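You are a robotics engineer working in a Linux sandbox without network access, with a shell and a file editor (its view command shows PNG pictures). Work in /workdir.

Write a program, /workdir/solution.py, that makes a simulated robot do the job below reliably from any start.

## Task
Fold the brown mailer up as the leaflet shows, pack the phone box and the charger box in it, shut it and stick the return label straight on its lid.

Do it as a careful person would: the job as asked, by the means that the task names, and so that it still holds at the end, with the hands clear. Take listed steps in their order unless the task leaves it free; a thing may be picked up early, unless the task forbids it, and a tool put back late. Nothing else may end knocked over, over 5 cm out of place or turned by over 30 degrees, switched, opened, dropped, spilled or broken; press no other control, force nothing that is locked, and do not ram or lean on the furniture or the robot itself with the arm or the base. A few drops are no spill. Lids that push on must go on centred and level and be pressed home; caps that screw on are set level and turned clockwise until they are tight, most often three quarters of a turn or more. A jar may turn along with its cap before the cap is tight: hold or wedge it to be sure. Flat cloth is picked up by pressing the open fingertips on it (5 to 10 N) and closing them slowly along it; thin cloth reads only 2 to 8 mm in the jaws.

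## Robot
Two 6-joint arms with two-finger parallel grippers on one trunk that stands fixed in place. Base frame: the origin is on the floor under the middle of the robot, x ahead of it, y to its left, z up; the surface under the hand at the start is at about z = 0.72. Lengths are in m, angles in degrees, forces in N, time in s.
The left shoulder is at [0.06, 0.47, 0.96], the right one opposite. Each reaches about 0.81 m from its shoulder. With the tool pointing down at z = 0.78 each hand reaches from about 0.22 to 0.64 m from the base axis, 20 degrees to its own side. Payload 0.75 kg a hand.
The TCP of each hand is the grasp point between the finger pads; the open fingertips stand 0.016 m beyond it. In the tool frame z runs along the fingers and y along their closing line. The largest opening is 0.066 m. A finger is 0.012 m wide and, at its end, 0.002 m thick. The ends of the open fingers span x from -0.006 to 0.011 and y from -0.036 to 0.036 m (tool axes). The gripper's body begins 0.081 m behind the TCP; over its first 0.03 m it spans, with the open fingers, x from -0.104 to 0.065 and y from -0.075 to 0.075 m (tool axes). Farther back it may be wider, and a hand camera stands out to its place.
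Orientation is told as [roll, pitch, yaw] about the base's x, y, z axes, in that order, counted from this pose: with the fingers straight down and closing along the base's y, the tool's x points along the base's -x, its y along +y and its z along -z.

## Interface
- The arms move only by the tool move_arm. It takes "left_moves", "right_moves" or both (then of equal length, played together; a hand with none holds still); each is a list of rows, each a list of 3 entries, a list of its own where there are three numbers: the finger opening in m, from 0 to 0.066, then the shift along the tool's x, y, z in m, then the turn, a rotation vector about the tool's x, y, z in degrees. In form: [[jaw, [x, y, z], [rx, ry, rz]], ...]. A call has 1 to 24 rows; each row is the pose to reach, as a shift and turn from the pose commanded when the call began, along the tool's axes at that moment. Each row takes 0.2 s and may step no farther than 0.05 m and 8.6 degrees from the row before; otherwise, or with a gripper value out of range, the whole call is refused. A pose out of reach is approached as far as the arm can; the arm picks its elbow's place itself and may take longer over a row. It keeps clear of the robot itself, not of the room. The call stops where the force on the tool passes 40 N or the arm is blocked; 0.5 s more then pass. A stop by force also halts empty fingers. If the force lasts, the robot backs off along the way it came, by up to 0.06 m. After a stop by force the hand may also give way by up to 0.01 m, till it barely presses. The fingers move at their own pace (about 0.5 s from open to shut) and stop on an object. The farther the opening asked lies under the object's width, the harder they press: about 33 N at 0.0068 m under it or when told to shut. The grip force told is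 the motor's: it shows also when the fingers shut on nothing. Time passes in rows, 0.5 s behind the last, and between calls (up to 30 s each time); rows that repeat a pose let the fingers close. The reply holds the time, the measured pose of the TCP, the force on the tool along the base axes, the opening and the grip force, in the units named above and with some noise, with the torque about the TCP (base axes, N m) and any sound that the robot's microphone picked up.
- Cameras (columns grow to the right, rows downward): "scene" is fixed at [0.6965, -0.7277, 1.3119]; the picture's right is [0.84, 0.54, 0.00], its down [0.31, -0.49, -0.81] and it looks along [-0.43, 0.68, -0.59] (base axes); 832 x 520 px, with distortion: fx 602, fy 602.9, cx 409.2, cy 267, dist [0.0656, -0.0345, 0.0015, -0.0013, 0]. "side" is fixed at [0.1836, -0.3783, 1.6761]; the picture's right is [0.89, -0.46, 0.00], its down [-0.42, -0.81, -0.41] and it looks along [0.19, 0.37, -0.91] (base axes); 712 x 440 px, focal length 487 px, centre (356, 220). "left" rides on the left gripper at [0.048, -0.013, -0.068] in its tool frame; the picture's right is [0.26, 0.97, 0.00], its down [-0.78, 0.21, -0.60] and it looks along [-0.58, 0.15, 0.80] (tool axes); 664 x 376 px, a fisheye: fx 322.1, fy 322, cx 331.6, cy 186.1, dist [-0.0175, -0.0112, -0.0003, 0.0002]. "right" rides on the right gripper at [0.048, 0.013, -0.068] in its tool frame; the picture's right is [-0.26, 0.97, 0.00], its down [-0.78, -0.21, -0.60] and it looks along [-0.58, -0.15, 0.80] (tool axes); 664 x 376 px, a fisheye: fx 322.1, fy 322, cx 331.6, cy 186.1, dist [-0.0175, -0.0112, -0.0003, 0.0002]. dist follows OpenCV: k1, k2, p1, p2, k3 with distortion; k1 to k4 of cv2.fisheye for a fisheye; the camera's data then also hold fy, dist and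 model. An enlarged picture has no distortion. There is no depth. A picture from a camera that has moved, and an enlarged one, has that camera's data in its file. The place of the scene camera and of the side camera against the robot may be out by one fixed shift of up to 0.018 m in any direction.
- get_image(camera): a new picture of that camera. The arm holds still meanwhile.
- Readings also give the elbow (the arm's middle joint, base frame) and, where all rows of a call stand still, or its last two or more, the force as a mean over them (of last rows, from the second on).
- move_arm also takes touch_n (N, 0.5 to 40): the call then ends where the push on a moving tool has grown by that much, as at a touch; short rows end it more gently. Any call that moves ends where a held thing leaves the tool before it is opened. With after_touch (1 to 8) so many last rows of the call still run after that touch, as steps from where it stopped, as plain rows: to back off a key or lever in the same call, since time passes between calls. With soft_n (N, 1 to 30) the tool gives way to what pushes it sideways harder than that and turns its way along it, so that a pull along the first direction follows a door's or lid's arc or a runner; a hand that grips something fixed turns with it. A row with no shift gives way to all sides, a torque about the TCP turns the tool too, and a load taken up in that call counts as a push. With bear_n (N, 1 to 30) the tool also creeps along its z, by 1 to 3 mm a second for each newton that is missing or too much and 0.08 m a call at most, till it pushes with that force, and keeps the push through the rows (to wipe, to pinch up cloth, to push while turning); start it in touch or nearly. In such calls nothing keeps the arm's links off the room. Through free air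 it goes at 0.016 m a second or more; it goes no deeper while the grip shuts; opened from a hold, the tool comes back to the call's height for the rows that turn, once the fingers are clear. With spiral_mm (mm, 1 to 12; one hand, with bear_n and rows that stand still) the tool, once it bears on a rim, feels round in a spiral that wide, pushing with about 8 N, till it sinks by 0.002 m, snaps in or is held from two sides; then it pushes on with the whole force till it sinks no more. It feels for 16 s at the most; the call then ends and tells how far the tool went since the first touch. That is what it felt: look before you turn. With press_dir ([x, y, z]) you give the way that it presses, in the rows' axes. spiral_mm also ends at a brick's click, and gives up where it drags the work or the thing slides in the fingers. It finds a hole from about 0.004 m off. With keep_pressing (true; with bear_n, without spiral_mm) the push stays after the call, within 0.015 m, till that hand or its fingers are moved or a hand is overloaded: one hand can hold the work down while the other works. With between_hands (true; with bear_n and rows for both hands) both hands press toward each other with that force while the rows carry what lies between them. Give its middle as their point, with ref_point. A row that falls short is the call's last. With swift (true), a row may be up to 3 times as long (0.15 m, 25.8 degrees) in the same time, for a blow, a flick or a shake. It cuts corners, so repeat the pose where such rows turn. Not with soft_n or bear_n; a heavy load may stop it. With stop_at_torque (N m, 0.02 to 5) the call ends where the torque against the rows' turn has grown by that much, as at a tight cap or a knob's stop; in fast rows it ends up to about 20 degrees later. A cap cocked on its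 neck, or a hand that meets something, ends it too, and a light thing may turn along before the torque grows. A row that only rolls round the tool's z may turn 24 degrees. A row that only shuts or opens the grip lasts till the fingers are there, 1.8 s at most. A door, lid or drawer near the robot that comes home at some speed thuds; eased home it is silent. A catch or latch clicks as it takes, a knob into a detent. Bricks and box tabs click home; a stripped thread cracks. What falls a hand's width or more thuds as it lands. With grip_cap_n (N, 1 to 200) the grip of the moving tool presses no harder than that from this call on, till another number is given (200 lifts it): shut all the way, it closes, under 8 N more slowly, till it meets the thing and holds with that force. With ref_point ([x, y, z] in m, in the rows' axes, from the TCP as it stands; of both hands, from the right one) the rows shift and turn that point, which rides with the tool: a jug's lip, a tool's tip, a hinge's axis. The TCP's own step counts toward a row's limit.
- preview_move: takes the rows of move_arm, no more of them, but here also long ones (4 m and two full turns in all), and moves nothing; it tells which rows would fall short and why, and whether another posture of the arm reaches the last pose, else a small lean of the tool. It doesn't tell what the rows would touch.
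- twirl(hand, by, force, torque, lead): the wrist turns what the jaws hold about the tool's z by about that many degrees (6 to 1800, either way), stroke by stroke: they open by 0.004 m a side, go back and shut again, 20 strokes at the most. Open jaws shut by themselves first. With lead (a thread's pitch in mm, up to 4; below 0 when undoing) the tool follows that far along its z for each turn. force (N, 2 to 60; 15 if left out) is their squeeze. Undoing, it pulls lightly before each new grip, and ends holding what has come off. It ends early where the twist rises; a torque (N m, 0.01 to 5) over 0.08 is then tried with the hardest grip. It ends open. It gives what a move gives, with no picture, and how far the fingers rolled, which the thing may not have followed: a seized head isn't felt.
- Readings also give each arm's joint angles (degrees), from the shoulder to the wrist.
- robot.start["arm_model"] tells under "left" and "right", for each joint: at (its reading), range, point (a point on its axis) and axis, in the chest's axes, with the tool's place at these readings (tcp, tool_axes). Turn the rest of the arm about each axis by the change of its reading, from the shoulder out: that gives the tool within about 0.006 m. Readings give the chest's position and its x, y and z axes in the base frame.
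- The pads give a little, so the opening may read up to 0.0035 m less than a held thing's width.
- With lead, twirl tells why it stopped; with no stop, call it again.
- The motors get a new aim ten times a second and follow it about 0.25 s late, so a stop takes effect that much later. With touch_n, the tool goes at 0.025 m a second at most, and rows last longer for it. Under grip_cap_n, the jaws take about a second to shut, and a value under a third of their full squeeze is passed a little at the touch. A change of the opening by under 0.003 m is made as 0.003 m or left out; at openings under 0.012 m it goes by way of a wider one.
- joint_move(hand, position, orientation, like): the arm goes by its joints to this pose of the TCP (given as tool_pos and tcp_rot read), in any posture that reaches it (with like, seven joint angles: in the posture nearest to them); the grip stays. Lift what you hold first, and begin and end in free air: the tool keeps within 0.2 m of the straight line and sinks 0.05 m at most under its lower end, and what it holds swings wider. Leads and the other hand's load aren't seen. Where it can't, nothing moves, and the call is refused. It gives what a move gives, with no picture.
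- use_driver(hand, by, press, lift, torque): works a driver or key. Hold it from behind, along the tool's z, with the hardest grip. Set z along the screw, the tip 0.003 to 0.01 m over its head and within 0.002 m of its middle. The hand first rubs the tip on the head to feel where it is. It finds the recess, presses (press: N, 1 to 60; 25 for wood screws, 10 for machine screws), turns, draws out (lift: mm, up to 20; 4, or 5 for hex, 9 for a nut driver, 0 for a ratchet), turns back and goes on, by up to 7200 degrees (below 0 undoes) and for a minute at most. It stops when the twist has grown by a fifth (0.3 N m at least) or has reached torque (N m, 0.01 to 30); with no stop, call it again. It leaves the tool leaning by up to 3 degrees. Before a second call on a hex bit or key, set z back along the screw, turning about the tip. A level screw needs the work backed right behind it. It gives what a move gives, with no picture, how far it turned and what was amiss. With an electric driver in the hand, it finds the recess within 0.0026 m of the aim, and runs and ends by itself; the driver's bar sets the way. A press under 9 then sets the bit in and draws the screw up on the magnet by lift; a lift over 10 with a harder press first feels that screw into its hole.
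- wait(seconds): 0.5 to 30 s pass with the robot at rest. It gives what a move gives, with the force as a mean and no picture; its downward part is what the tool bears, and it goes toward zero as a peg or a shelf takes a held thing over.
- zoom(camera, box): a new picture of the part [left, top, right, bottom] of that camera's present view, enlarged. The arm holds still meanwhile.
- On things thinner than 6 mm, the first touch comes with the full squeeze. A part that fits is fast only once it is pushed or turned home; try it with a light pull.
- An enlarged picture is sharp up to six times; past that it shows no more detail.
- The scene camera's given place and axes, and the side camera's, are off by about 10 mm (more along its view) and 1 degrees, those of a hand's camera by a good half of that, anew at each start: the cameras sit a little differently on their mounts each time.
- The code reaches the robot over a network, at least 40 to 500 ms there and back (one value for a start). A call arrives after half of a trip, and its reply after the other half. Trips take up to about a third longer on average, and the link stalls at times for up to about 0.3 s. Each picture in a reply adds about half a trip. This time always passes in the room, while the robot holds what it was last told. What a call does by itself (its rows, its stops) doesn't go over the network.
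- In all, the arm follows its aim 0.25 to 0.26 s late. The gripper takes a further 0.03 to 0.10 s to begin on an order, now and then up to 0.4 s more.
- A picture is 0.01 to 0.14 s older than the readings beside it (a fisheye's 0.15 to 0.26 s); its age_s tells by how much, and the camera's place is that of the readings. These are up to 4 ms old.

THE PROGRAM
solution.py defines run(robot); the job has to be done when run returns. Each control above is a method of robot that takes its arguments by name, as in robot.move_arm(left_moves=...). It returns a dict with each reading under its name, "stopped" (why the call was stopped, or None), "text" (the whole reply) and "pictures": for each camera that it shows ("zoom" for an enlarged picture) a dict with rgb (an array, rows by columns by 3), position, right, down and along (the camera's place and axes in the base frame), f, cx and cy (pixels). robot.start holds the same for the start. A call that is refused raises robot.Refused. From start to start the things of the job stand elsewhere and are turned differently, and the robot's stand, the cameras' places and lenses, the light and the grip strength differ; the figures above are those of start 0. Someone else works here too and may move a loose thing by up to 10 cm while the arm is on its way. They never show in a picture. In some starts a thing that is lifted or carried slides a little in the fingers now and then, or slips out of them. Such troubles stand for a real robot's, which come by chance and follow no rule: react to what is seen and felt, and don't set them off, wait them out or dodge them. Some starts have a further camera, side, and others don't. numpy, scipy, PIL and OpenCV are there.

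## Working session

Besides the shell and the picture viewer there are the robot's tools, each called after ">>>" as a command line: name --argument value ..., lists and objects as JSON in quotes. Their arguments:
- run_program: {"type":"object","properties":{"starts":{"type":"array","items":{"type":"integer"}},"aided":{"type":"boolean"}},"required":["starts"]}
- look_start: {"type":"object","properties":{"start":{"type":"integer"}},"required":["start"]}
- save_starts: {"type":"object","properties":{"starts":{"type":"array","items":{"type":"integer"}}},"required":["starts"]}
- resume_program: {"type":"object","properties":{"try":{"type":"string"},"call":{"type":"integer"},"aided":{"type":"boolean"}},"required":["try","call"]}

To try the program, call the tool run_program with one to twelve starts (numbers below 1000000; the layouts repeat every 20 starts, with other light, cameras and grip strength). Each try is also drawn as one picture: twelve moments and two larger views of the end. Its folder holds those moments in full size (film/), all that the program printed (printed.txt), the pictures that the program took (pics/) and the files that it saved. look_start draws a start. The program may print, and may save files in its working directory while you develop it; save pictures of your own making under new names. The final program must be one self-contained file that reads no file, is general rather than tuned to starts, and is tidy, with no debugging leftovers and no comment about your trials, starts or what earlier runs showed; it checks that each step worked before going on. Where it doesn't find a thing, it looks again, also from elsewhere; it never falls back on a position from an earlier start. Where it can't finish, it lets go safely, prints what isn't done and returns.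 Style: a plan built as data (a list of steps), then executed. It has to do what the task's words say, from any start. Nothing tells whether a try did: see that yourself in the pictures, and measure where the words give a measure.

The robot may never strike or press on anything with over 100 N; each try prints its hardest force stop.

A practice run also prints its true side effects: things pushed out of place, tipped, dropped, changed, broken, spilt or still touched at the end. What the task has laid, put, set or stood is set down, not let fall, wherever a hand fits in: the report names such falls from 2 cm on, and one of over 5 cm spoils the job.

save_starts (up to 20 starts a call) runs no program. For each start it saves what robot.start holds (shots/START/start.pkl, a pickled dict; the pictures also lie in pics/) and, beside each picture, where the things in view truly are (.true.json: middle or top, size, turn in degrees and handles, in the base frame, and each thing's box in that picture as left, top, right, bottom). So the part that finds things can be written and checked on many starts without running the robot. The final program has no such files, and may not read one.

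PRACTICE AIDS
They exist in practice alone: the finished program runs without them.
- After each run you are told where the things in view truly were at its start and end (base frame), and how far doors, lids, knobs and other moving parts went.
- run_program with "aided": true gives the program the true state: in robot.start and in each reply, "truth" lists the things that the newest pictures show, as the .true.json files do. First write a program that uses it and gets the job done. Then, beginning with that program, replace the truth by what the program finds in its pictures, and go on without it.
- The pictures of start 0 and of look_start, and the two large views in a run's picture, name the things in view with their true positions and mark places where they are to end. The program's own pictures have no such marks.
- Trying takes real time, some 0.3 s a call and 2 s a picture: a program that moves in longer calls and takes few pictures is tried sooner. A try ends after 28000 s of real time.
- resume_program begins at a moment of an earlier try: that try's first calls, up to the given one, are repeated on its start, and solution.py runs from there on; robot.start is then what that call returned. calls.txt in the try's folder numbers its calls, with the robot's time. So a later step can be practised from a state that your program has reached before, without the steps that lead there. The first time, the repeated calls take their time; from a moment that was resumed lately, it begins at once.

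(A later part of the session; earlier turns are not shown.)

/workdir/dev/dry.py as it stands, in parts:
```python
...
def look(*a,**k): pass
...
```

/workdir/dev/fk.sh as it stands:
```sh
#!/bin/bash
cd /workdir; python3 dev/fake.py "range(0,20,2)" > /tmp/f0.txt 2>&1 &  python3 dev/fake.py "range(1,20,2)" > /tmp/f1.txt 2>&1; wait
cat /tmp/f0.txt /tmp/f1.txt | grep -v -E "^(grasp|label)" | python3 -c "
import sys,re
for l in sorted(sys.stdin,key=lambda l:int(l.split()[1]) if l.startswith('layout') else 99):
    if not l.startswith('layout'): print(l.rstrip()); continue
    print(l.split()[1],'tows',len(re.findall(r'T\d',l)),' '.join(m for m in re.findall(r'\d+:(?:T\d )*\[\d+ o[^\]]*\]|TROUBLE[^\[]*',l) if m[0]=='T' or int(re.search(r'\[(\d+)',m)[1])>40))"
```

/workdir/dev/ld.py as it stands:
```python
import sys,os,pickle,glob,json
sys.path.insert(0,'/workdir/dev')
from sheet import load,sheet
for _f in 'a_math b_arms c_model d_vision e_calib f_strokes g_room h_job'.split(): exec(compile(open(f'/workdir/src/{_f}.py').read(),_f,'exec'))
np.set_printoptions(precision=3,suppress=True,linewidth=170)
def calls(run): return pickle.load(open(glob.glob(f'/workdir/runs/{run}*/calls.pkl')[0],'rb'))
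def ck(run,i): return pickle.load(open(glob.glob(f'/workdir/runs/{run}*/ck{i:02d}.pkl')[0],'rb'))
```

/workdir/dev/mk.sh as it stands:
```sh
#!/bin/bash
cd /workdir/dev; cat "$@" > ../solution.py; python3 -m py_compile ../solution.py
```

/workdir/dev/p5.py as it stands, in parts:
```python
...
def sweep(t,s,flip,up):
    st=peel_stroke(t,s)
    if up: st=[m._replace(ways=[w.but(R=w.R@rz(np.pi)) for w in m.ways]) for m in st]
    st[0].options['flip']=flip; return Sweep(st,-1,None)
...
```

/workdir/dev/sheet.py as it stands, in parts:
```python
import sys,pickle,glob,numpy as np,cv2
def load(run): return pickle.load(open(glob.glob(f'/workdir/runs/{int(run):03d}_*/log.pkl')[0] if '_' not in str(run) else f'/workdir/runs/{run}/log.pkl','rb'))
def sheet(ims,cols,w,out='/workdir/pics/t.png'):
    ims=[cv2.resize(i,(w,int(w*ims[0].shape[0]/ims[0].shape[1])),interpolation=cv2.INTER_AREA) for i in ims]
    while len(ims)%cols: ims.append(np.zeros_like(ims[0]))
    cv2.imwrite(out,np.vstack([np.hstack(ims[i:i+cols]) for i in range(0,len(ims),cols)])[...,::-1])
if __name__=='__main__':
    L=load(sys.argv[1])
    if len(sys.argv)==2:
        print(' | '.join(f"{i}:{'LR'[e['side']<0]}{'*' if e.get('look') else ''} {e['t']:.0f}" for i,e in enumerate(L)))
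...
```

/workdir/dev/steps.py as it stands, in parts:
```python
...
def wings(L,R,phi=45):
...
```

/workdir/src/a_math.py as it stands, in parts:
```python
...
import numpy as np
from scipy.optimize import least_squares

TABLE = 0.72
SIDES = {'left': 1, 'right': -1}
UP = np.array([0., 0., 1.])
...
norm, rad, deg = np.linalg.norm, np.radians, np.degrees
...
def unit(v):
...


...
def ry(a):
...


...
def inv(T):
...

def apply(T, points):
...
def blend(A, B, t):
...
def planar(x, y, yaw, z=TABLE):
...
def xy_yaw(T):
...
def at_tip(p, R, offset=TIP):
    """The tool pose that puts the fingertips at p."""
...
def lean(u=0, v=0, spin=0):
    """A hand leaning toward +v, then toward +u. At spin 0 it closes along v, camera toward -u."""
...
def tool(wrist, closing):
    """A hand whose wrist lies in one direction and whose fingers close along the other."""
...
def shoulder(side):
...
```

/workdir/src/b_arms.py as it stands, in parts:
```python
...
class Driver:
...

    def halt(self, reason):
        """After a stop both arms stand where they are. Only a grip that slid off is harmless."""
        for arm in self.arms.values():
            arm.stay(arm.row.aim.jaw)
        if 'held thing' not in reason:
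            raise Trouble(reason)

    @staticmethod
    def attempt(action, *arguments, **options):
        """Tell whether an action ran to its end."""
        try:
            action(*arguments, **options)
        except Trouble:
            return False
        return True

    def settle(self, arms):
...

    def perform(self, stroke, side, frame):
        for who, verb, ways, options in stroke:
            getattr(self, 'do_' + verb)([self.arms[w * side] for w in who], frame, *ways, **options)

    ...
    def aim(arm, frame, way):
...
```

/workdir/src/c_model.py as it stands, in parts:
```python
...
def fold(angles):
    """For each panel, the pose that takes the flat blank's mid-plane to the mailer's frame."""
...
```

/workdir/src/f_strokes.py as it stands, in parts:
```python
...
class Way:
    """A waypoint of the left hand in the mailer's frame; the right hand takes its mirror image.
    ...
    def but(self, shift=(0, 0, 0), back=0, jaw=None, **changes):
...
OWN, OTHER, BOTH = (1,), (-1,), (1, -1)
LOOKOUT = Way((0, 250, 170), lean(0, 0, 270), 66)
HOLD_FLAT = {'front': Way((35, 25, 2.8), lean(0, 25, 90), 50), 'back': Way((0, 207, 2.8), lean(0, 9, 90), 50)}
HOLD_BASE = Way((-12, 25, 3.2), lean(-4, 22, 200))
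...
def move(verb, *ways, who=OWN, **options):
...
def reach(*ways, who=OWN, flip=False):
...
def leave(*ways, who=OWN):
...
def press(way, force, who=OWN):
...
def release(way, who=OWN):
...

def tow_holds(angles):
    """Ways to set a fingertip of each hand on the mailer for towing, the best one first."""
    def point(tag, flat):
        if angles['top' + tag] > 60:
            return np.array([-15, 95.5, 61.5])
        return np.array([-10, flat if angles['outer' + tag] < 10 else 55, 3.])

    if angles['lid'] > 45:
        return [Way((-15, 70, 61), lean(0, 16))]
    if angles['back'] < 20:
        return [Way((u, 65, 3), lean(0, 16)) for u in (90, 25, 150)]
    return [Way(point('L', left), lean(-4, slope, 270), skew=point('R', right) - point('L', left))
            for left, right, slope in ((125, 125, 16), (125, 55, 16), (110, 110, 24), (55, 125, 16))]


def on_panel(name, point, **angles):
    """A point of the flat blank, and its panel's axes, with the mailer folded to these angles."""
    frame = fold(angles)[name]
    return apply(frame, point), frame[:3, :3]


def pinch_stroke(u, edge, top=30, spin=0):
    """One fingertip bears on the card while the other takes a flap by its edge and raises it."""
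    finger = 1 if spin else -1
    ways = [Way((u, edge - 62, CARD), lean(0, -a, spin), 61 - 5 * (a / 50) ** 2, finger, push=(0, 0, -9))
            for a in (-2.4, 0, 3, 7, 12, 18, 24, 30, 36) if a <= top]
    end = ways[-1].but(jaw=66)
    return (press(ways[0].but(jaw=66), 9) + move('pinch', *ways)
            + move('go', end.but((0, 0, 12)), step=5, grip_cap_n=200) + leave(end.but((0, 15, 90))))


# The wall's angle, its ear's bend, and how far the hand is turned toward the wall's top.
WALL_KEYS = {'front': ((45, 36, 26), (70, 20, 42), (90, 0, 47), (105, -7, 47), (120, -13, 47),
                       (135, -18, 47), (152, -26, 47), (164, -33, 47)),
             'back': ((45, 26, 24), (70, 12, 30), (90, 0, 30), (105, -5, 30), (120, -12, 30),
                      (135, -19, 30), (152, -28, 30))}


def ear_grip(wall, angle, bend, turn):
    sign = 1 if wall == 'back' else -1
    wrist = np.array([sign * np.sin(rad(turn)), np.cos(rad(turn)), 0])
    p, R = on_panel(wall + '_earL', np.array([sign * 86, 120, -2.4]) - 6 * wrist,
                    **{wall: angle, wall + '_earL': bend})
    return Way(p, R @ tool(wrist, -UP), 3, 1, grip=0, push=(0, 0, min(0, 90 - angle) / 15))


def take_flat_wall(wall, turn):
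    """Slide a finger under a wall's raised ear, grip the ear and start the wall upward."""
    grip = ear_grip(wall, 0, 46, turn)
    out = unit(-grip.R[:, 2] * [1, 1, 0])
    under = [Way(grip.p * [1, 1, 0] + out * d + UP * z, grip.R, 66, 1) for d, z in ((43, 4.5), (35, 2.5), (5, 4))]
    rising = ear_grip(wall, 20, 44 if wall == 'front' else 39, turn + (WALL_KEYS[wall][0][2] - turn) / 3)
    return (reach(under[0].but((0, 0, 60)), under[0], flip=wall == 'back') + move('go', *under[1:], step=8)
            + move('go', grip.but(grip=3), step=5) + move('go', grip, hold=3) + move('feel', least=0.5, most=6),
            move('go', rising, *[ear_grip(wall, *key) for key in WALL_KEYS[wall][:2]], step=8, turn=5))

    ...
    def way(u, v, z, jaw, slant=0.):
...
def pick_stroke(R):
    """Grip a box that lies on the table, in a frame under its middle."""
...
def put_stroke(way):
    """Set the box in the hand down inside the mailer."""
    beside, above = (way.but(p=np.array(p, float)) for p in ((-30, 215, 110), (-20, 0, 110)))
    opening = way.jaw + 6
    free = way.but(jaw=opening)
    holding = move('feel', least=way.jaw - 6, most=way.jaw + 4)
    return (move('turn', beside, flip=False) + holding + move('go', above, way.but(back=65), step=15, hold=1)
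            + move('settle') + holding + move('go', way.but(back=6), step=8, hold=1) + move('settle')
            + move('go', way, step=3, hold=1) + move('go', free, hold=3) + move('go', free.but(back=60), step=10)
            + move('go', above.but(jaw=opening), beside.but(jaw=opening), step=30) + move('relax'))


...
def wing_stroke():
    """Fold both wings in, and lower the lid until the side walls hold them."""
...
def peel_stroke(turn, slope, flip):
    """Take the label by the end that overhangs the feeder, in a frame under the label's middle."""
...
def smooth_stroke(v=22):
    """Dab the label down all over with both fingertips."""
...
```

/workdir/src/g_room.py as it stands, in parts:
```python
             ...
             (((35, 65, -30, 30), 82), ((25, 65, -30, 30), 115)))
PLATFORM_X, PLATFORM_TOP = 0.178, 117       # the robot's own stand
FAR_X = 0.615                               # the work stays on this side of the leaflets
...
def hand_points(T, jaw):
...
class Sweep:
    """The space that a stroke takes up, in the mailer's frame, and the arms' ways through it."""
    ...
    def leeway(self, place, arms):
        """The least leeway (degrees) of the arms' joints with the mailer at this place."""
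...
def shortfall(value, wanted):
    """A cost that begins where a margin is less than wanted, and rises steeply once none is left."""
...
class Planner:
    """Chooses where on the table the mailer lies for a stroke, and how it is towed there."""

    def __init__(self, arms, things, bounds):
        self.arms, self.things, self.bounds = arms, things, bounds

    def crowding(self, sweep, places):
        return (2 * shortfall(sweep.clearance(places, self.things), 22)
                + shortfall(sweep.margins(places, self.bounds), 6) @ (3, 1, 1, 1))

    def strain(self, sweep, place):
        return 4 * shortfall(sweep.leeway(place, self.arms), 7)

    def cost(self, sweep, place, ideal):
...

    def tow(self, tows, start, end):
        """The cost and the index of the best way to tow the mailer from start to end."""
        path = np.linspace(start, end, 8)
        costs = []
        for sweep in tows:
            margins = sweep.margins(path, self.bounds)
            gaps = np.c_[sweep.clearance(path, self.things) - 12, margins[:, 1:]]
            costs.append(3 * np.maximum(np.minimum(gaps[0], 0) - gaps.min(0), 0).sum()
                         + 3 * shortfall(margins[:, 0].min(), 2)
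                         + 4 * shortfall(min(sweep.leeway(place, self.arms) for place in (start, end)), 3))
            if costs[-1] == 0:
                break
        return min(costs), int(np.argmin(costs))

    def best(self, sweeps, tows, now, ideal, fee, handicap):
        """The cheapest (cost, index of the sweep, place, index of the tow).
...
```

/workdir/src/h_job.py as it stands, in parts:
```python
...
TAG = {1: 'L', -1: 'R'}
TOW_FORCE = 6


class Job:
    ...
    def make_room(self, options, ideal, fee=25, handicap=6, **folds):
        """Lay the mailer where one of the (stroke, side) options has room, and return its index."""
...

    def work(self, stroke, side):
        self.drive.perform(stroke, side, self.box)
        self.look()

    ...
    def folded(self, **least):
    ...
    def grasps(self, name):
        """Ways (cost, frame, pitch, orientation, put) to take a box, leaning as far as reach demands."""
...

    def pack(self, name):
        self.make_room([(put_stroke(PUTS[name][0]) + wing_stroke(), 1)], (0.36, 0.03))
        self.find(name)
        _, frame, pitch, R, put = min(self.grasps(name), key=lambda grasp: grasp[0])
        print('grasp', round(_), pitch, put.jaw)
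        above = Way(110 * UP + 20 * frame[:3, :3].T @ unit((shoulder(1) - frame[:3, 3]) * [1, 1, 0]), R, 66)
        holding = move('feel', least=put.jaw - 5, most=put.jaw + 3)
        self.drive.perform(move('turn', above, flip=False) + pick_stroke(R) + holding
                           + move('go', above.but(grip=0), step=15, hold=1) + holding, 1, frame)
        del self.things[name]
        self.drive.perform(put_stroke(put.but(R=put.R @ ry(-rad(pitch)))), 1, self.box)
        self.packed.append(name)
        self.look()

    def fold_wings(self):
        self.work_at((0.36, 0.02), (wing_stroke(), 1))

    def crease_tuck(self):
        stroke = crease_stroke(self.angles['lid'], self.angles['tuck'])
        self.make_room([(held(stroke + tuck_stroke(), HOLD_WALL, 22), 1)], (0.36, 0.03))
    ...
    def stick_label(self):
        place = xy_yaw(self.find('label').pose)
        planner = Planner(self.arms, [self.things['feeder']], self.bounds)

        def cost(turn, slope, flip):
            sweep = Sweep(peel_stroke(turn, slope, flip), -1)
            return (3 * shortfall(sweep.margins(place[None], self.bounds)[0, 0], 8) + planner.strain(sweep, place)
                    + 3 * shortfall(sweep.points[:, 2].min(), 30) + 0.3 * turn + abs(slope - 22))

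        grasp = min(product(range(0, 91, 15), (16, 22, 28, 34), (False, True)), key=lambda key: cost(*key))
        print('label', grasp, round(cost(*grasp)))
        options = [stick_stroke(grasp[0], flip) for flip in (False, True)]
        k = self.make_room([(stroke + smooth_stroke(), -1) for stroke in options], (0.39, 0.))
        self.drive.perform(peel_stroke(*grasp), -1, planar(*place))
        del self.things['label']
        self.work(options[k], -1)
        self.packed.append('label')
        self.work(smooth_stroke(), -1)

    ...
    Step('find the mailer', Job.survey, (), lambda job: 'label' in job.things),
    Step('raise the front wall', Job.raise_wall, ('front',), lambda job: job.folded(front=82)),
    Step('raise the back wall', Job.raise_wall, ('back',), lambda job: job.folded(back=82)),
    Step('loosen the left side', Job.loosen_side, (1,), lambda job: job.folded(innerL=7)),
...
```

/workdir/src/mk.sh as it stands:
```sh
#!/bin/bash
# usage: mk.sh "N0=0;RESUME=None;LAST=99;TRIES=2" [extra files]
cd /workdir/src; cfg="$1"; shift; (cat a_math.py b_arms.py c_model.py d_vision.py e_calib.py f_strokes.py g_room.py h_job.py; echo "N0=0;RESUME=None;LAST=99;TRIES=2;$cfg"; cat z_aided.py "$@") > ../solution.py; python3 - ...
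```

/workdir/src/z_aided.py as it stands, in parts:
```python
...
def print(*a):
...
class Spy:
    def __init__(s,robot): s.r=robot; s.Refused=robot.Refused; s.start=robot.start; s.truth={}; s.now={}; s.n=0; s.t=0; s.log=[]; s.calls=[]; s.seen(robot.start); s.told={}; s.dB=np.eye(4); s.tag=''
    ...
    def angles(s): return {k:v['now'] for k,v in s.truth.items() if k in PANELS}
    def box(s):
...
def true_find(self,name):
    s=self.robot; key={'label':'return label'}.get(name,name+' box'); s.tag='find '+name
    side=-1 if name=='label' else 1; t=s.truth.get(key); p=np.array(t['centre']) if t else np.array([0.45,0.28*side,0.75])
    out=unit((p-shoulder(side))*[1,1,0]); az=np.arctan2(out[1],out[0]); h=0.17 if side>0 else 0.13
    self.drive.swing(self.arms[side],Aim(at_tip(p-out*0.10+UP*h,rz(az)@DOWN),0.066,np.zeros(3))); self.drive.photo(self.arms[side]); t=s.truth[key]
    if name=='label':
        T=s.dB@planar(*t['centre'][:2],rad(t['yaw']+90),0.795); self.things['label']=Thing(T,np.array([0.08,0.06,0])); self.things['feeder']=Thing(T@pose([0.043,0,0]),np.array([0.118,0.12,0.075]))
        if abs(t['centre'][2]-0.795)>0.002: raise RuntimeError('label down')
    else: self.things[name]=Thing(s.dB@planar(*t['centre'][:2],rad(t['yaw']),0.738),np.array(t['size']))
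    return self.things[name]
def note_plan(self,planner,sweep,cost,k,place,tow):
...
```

```bash
cd /workdir/src; python3 - <<'E'
import re
def sub(f,a,b,n=1):
    s=open(f).read(); assert s.count(a)>=1,(f,a); open(f,'w').write(s.replace(a,b) if n==0 else s.replace(a,b,n))
def cut(f,a,b,new):
    s=open(f).read(); i=s.index(a); j=s.index(b,i); open(f,'w').write(s[:i]+new+s[j:])
sub('a_math.py','from scipy.optimize import least_squares\n','from scipy.optimize import least_squares\nfrom scipy.spatial import cKDTree\n')
cut('b_arms.py','    def perform(self','    @staticmethod\n    def aim','''    def perform(self, stroke, side, frame, goal=None):
        """Play a stroke in a frame. A tow takes that frame to the goal."""
        for who, verb, ways, options in stroke:
            arms = [self.arms[w * side] for w in who]
            if verb == 'tow':
                frames, frame = [blend(frame, goal, t / 6) for t in range(1, 7)], goal
                self.move({arm: [self.aim(arm, at, *ways) for at in frames] for arm in arms}, **options)
            else:
                getattr(self, 'do_' + verb)(arms, frame, *ways, **options)

''')
cut('f_strokes.py','def tow_holds','def pinch_stroke','''def on_panel(name, point, **angles):
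    """A point of the flat blank, and its panel's axes, with the mailer folded to these angles."""
    frame = fold(angles)[name]
    return apply(frame, point), frame[:3, :3]


def tow_by_notches(slope):
    """Slide the flat blank with a fingertip in each notch between the back ears and the wings."""
    mouth, deep = Way((122, 123, 0), lean(0, slope, 270)), Way((116.5, 102, 0), lean(0, slope, 270), push=(0, -3, -3))
    return (press(mouth, 3, BOTH) + move('go', deep, who=BOTH, step=4, hold=1)
            + move('tow', deep, who=BOTH, step=4, turn=1.5, hold=1) + move('settle', who=BOTH)
            + move('relax', who=BOTH) + release(deep.but((1, 4, 3)), BOTH))


def tow_by_wall(angle, slope):
    """Slide the mailer by its front wall."""
    p, R = on_panel('front', (-100, 45, 0), front=angle)
    free = Way(p, R @ tool((-np.cos(rad(slope)), np.sin(rad(slope)), 0), -UP), 30)
    grip = free.but(jaw=0)
    return (reach(free.but(back=70), free.but(back=22)) + move('go', free, step=8, hold=1) + move('go', grip, hold=4)
            + move('feel', least=0.5, most=6) + move('tow', grip.but((0, 0, 2)), step=7, turn=2, hold=1)
            + move('settle') + move('go', free, hold=3) + leave(free.but(back=70)))


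def tow_by_sides(slope):
    """Slide the folded mailer between both hands."""
    free = Way((0, 116, 25), lean(0, slope, 270), 50)
    grip = free.but((0, -12, 0), push=(0, -7, 0))
    return (reach(free.but((0, 25, 85)), free, who=BOTH) + move('go', grip, who=BOTH, step=4, hold=1)
            + move('tow', grip, who=BOTH, step=5, turn=1.5, hold=1)
            + move('go', free, who=BOTH, step=6) + leave(free.but((0, 25, 85)), who=BOTH))


def tow_options(angles):
    """The (stroke, side) options for towing the mailer as it is folded, the best one first."""
    if angles['lid'] > 30:
        return [(tow_by_sides(slope), 1) for slope in (25, 35)]
    if angles['front'] > 60:
        return [(tow_by_wall(angles['front'], slope), side) for slope in (8, 24) for side in (1, -1)]
    return [(tow_by_notches(slope), 1) for slope in (6, 18)]


''')
sub('f_strokes.py','''    beside, above = (way.but(p=np.array(p, float)) for p in ((-30, 215, 110), (-20, 0, 110)))''','''    beside, above = (way.but(p=np.array(p, float)) for p in ((-30, BYPASS, 110), (-20, 0, 110)))''')
sub('f_strokes.py',"HOLD_FLAT =","BYPASS = 245                                # a box in the hand passes the wings this far to the left\nHOLD_FLAT =")
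sub('g_room.py','0.178, 117 ','0.183, 122 ')
cut('g_room.py','    def __init__(self, arms, things','    def crowding','''    def __init__(self, arms, things, bounds, errand=None):
        """errand holds the points that a hand passes when it fetches something."""
        self.arms, self.things, self.bounds = arms, things, bounds
        self.errand = None if errand is None else cKDTree(errand)

''')
sub('g_room.py','''        return 4 * shortfall(sweep.leeway(place, self.arms), 7)
''','''        cost = 4 * shortfall(sweep.leeway(place, self.arms), 7)
        if self.errand:
            cost += 6 * shortfall(self.errand.query(apply(planar(*place), sweep.card / 1e3))[0].min() * 1e3 - 8, 18)
        return cost
''')
cut('h_job.py','    def tow(self','    def work(self','''    def make_room(self, options, ideal, fee=25, handicap=6, errand=None, **folds):
        """Lay the mailer where one of the (stroke, side) options has room, and return its index."""
        sweeps = [Sweep(stroke, side, self.angles, {**self.angles, **folds}) for stroke, side in options]
        holds = tow_options(self.angles)
        tows = [Sweep(stroke, side, self.angles) for stroke, side in holds]
        for fee in (fee, fee + 25, fee + 70, np.inf):
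            planner = Planner(self.arms, list(self.things.values()), self.bounds, errand)
            cost, k, place, tow = planner.best(sweeps, tows, xy_yaw(self.box), np.r_[ideal, 0], fee, handicap)
            self.note_plan(planner, sweeps[k], cost, k, place, tow)
            if tow is None:
                return k
            start, self.box = self.box, planar(*place, self.box[2, 3])
            self.drive.perform(*holds[tow], start, self.box)
            self.look()

''')
sub('h_job.py','TOW_FORCE = 6\n','')
cut('h_job.py','    def pack(self','    def fold_wings','''    def pack(self, name):
        _, frame, pitch, R, put = min(self.grasps(name), key=lambda grasp: grasp[0])
        errand = np.vstack([hand_points(frame @ at_tip(z * UP, R), 66) for z in (0, 0.04, 0.08, 0.12)])
        self.make_room([(put_stroke(put) + wing_stroke(), 1)], (0.36, 0.03), errand=errand)
        self.find(name)
        _, frame, pitch, R, put = min(self.grasps(name), key=lambda grasp: grasp[0])
        print('grasp', round(_), pitch, put.jaw)
        above = Way(110 * UP + 20 * frame[:3, :3].T @ unit((shoulder(1) - frame[:3, 3]) * [1, 1, 0]), R, 66)
        to_box = inv(self.box) @ frame
        beside = above.but(to_box[1, :3] * max(0, BYPASS - apply(to_box, above.p / 1e3)[1] * 1e3))
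        holding = move('feel', least=put.jaw - 5, most=put.jaw + 3)
        self.drive.perform(move('turn', beside, flip=False) + move('go', above) + pick_stroke(R) + holding
                           + move('go', above.but(grip=0), beside.but(grip=0), step=15, hold=1) + holding, 1, frame)
        del self.things[name]
        self.drive.perform(put_stroke(put.but(R=put.R @ ry(-rad(pitch)))), 1, self.box)
        self.packed.append(name)
        self.look()

''')
sub('h_job.py','''        k = self.make_room([(stroke + smooth_stroke(), -1) for stroke in options], (0.39, 0.))''','''        errand = apply(planar(*place), Sweep(peel_stroke(*grasp), -1).points / 1e3)
        k = self.make_room([(stroke + smooth_stroke(), -1) for stroke in options], (0.39, 0.), errand=errand)''')
sub('h_job.py','job.folded(front=82)','job.folded(front=80)'); sub('h_job.py','job.folded(back=82)','job.folded(back=79)')
E
sed -i 's/h=0.17 if side>0 else 0.13/h=0.2 if side>0 else 0.13/' z_aided.py
python3 - <<'E'
exec(open('/workdir/dev/ld.py').read())
print(tow_by_wall(90,8)[0].ways[0].R.round(2)); print(lean(0,8,270).round(2))
E
./mk.sh "TRIES=4"; ../dev/fk.sh
```

```text
[[-0.   -1.    0.  ]
 [-0.99  0.   -0.14]
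 [ 0.14 -0.   -0.99]]
[[ 0.    1.    0.  ]
 [ 0.99 -0.   -0.14]
 [-0.14  0.   -0.99]]
Traceback (most recent call last):
  File "/workdir/dev/fake.py", line 38, in <module>
    print('layout',L,f'sim {f.t:.0f} cpu {time.time()-t0:.0f}',' '.join(out).replace(': ',':'),flush=True)
    ~~~~~^^^^^^^^^^^^^^^^^^^^^^^^^^^^^^^^^^^^^^^^^^^^^^^^^^^^^^^^^^^^^^^^^^^^^^^^^^^^^^^^^^^^^^^^^^^^^^^^^
TypeError: print() got an unexpected keyword argument 'flush'
Traceback (most recent call last):
  File "/workdir/dev/fake.py", line 38, in <module>
    print('layout',L,f'sim {f.t:.0f} cpu {time.time()-t0:.0f}',' '.join(out).replace(': ',':'),flush=True)
    ~~~~~^^^^^^^^^^^^^^^^^^^^^^^^^^^^^^^^^^^^^^^^^^^^^^^^^^^^^^^^^^^^^^^^^^^^^^^^^^^^^^^^^^^^^^^^^^^^^^^^^
TypeError: print() got an unexpected keyword argument 'flush'
```

```bash
cd /workdir/src; sed -i 's/np.sin(rad(slope)), 0), -UP), 30)/np.sin(rad(slope)), 0), UP), 30)/' f_strokes.py; sed -i "s/^    print('layout'/    builtins.print('layout'/" ../dev/fake.py; ./mk.sh "TRIES=4"; time ../dev/fk.sh
```

```text
0 tows 8 
1 tows 10 2:T0 [43 o0 325,40,-12 g2 m6 l8] 6:T0 [52 o0 430,-10,0 g2 m39 l7] 7:[52 o0 430,-10,0 g2 m39 l7]
2 tows 8 2:T0 [56 o0 315,-10,0 g8 m7 l2]
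3 tows 7 5:T0 [47 o0 420,180,0 g23 m50 l3] 8:[49 o0 355,30,-8 g8 m2 l10]
4 tows 7 
5 tows 9 
6 tows 8 1:T1 [53 o0 330,120,-4 g2 m4 l10] 5:T0 [41 o1 330,-30,-16 g22 m14 l16]
7 tows 6 
8 tows 7 
9 tows 6 
10 tows 7 
11 tows 6 
12 tows 7 
13 tows 7 8:T0 [47 o0 445,20,24 g18 m0 l3]
14 tows 9 
15 tows 9 
16 tows 5 1:[67 o1 332,109,15 g39 m-1 l0]
17 tows 10 2:T0 [211 o0 320,50,0 g-8 m12 l14] 6:T0 [46 o0 340,-40,4 g4 m7 l10]
18 tows 11 1:T1 [49 o0 330,-10,-4 g2 m4 l18] 2:T0 [60 o2 325,-20,-8 g2 m7 l10] 6:T0 [86 o1 380,-40,12 g2 m7 l14] 7:T0 [48 o0 395,-10,-4 g2 m37 l7]
19 tows 8 
real	2m0.235s
user	3m30.479s
sys	0m11.608s
```

```bash
cd /workdir/src; ./mk.sh "TRIES=3;LAST=2;LOUD=1"
```

```text
(no output)
```

>>> run_program --starts '[17]' --aided true

```text
start 17: the program ran to its end; ended at 432 s after 226 calls; force stops 0; side effects: none; picture: runs/075_start17/film.png
truly, at the start (base frame, m): brown mailer middle [0.313, -0.054, 0.721], turned -59.0 degrees; phone box middle [0.5, 0.194, 0.729], turned -15.0 degrees; brown mailer inside top [0.317, -0.052, 0.723], turned -59.0 degrees; charger box middle [0.374, 0.24, 0.729], turned 17.0 degrees; return label middle [0.381, -0.337, 0.795], turned -67.0 degrees; brown mailer right outer wall middle [0.379, -0.164, 0.722], turned to 0.0 degrees (shut 90.0, open 0.0); brown mailer right wall top middle [0.395, -0.192, 0.722], turned to -0.0 degrees (shut 90.0, open 0.0); brown mailer right inner wall middle [0.412, -0.22, 0.722], turned to -0.0 degrees (shut 90.0, open 0.0); label feeder middle [0.42, -0.32, 0.757], turned -67.0 degrees; brown mailer right front ear middle [0.302, -0.2, 0.721], turned to -0.0 degrees (shut 90.0, open 0.0); brown mailer right back ear middle [0.447, -0.114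, 0.722], turned to 0.0 degrees (shut 90.0, open 0.0); brown mailer front wall middle [0.24, -0.097, 0.721], turned to -0.0 degrees (shut 90.0, open 0.0); brown mailer back wall middle [0.387, -0.01, 0.721], turned to -0.0 degrees (shut 90.0, open 0.0); brown mailer left back ear middle [0.325, 0.093, 0.722], turned to 0.0 degrees (shut 90.0, open 0.0); brown mailer right lid wing middle [0.516, -0.06, 0.721], turned to 0.0 degrees (shut 90.0, open 0.0); brown mailer left lid wing middle [0.405, 0.127, 0.722], turned to 0.0 degrees (shut 90.0, open 0.0)
truly, at the end (base frame, m): brown mailer middle [0.228, 0.124, 0.773], turned -81.0 degrees; phone box middle [0.508, 0.214, 0.729], turned 0.0 degrees; brown mailer inside top [0.231, 0.124, 0.77], turned -81.0 degrees; charger box middle [0.377, 0.294, 0.729], turned -16.0 degrees; return label middle [0.381, -0.337, 0.795], turned -67.0 degrees; brown mailer left front ear middle [0.205, 0.241, 0.843], turned to -2.8 degrees (shut 90.0, open 0.0); brown mailer left inner wall middle [0.2, 0.315, 0.775], turned to 1.3 degrees (shut 90.0, open 0.0); brown mailer left wall top middle [0.203, 0.283, 0.774], turned to 1.4 degrees (shut 90.0, open 0.0); brown mailer left outer wall middle [0.208, 0.25, 0.773], turned to 1.2 degrees (shut 90.0, open 0.0); brown mailer right inner wall middle [0.26, -0.067, 0.774], turned to -0.0 degrees (shut 90.0, open 0.0); brown mailer left lid wing middle [0.347, 0.253, 0.738], turned to 1.4 degrees (shut 90.0, open 0.0); brown mailer left back ear middle [0.261, 0.25, 0.725], turned to -1.6 degrees (shut 90.0, open 0.0); brown mailer right wall top middle [0.255, -0.035, 0.774], turned to 0.0 degrees (shut 90.0, open 0.0); brown mailer right front ear middle [0.241, 0.005, 0.846],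 turned to -12.4 degrees (shut 90.0, open 0.0); brown mailer front wall middle [0.226, 0.123, 0.843], turned to 75.5 degrees (shut 90.0, open 0.0); label feeder middle [0.42, -0.32, 0.757], turned -67.0 degrees
truly, parts that move: brown mailer right outer wall turns from 90 (shut) to 0 (open) degrees: 0 at the start, -2.7 to 2.3 on the way, 0.8 at the end; brown mailer right wall top turns from 90 (shut) to 0 (open) degrees: -0 at the start, -0.1 to 1.3 on the way, 0 at the end; brown mailer right inner wall turns from 90 (shut) to 0 (open) degrees: -0 at the start, -0.1 to 1.9 on the way, -0 at the end; brown mailer right front ear turns from 90 (shut) to 0 (open) degrees: -0 at the start, -26.4 to -0 on the way, -12.4 at the end; brown mailer right back ear turns from 90 (shut) to 0 (open) degrees: 0 at the start, -21.6 to 0.6 on the way, -1.6 at the end; brown mailer front wall turns from 90 (shut) to 0 (open) degrees: -0 at the start, -0 to 145.8 on the way, 75.5 at the end; brown mailer back wall turns from 90 (shut) to 0 (open) degrees: -0 at the start, -0 to 85.8 on the way, 71.8 at the end; brown mailer left back ear turns from 90 (shut) to 0 (open) degrees: 0 at the start, -30.3 to 39 on the way, -1.6 at the end
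0 find the mailer @1
survey 16 [0.6 0.3 0.4 0.3 0.2 0.4 0.2 0.2 0.5 0.3 0.3 0.5 0.2 0.4 0.6 0.3]
dB [-4.225  0.113  1.91 ]
  61s  | moved [0. 0.] 0.0
1 raise the front wall @46
  plan 40 opt0 [ 0.33 -0.02] -4 tow=0 gap 22 margin 4 lee 17
  97s  | moved [-3.  2.] 1.0
  plan 25 opt0 [ 0.327 -0.017] -3 tow=None gap 18 margin 3 lee 17
  118s front_earL=13 | moved [ 1. -0.] 1.0
  196s front=87 front_earL=-0 front_earR=-13 | moved [-1. -0.] -0.0
2 raise the back wall @108
  plan 267 opt0 [0.315 0.05 ] 0 tow=0 gap -8 margin 7 lee 14
  219s  | moved [0. 1.] -1.0
  plan 255 opt0 [0.315 0.051] -1 tow=None gap -10 margin 6 lee 14
  238s back_earL=12 | moved [-1. -1.] -0.0
   ! 258 row 5 (left hand): the held thing left the tool
  324s back_earL=-4 back_earR=-9 | moved [-4.  5.] 1.0
  plan 236 opt0 [0.315 0.05 ] 0 tow=0 gap -8 margin 7 lee 14
  345s back=83 | moved [-1. -0.] -0.0
  plan 257 opt0 [0.314 0.05 ] -0 tow=None gap -10 margin 5 lee 14
  366s front=76 back=72 back_earL=-2 | moved [-92.  73.] 10.0
  TROUBLE the ear has not come up [('raise_wall', 1289)]
  368s  | moved [0. 0.] 0.0
  plan 3265 opt1 [0.223 0.124] 9 tow=None gap 78 margin -94 lee -2
   ! 409 left hand out of reach: row 2 (row 2: the arm would meet the robot's body; short by 0.009 m and 0.0 degrees)
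   ! 409 left hand out of reach: row 1 (row 1: the arm would meet the robot's body; short by 0.005 m and 0.0 degrees)
   ! 410 left hand out of reach: row 1 (row 1: the arm would meet the robot's body; short by 0.025 m and 0.0 degrees)
  TROUBLE the right hand does not hold what it should [('raise_wall', 1290), ('work', 1266)]
  431s back_earR=-2 | moved [0. 0.] 0.0
FAILED raise the back wall
real 287
```

```bash
cd /workdir; du -sh runs; cat > dev/mkset.py <<'E'
exec(open('/workdir/dev/ld.py').read())
os.makedirs('/workdir/dev/set',exist_ok=True)
for f in sorted(glob.glob('/workdir/runs/*/log.pkl')):
    run=f.split('/')[-2]
    if int(run[:3])<59 or os.path.exists(f'/workdir/dev/set/{run}.pkl'): continue
    try: L=pickle.load(open(f,'rb'))
    except Exception as e: print(run,e); continue
    out=[]
    for i,e in enumerate(L):
        if e.get('look') and e['side']>0: out.append(dict(i=i,t=e['t'],tag=e['tag'],views=[(x['c'],x['T']) for x in L[i:i+2]],box=e['box'],angles=e['angles'],before=e['before'],now=e['now'],truth=L[i+1]['truth']))
    if out: pickle.dump(out,open(f'/workdir/dev/set/{run}.pkl','wb')); print(run,len(out),end='; ')
E
python3 dev/mkset.py; df -h /workdir | tail -1; python3 - <<'E'
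import pickle
S=pickle.load(open('/workdir/dev/set/074_start6.pkl','rb'))
print([(k,s['tag'][:14],len(s['now'])) for k,s in enumerate(S)]); print({k:(v if k!='rgb' else v.shape) for k,v in S[0]['views'][0][0].items()}); print(S[3]['truth']['phone box'])
E
```

```text
2.4G	runs
059_start4 19; 060_start4 3; 061_start0 6; 061_start4 24; 061_start9 13; 064_start4 5; 065_start4 2; 066_start4 2; 067_start4 2; 068_start4 2; 069_start4 5; 070_start4 5; 071_start4 5; 072_start4 1; 073_start4 7; 074_start13 31; 074_start17 17; 074_start18 17; 074_start2 26; 074_start6 31; 074_start9 35; 075_start17 11; /dev/vda        252G  4.3G   77G   6% /
[(0, 'find the maile', 16), (1, 'raise the fron', 18), (2, 'raise the fron', 18), (3, 'raise the fron', 16), (4, 'raise the fron', 18), (5, 'raise the back', 17), (6, 'raise the back', 16), (7, 'raise the back', 17), (8, 'loosen the lef', 19), (9, 'loosen the lef', 16), (10, 'loosen the rig', 19), (11, 'fold the right', 19), (12, 'fold the right', 19), (13, 'fold the right', 19), (14, 'fold the right', 19), (15, 'fold the left ', 20), (16, 'fold the left ', 19), (17, 'roll the left ', 19), (18, 'roll the left ', 17), (19, 'roll the right', 20), (20, 'roll the right', 21), (21, 'roll the right', 21), (22, 'find phone', 16), (23, 'find charger', 16), (24, "fold the lid's", 20), (25, 'crease the tuc', 20), (26, 'tuck the flap ', 20), (27, 'shut the lid', 16), (28, 'find label', 19), (29, 'find label', 24), (30, 'find label', 20)]
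{'position': array([0.2457, 0.3675, 0.97  ]), 'right': array([0.928 , 0.3705, 0.0386]), 'down': array([ 0.2804, -0.763 ,  0.5824]), 'along': array([ 0.2453, -0.5297, -0.812 ]), 'f': 322.1, 'cx': 331.6, 'cy': 186.1, 'fy': 322.0, 'dist': array([-0.0175, -0.0112, -0.0003,  0.0002]), 'model': 'fisheye', 'age_s': 0.237, 'rgb': (376, 664, 3)}
{'name': 'phone box', 'centre': [0.469, 0.361, 0.729], 'size': [0.132, 0.058, 0.018], 'yaw': -170.0, 'tilt': 0, 'foot_top_z': [0.72, 0.738]}
```

```bash
cd /workdir; cat > dev/v1.py <<'E'
exec(open('/workdir/dev/ld.py').read())
def S(run): return pickle.load(open(f'/workdir/dev/set/{run}.pkl','rb'))
ims=[]
for run,k,j in (('074_start6',14,0),('074_start13',18,1),('074_start9',19,0),('074_start6',25,1)):
    s=S(run)[k]; c,T=s['views'][j]; im=cv2.GaussianBlur(c['rgb'].astype(np.float32),(0,0),0.7)
    ch=(im[...,0]-im[...,2])/(im[...,0]+im[...,2]+10); v=im.mean(2); lit=v>0.6*np.percentile(v,80); ref=np.percentile(ch[lit],30); print(ref,np.percentile(v,[20,50,80]),np.percentile(ch[lit],[5,50,80,90,97]))
    a=np.uint8(np.clip((ch-ref+0.1)/0.6,0,1)*255); g=np.log(v+8); m=np.hypot(cv2.Sobel(g,-1,1,0),cv2.Sobel(g,-1,0,1))/8
    ims+=[c['rgb'],cv2.applyColorMap(a,cv2.COLORMAP_JET)[...,::-1],np.dstack([np.uint8(np.clip(m/0.1,0,1)*255)]*3)]
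sheet(ims,3,600)
E
python3 dev/v1.py
```

```text
-0.03769053 [ 36.377 124.438 195.062] [-0.043 -0.032  0.18   0.192  0.211]
0.010676196 [ 42.317 110.132 192.693] [0.002 0.015 0.231 0.249 0.272]
-0.010872802 [ 36.61   96.015 175.168] [-0.016 -0.008  0.034  0.157  0.244]
-0.06781144 [ 39.092 133.394 178.872] [-0.072 -0.066 -0.005  0.132  0.207]
```

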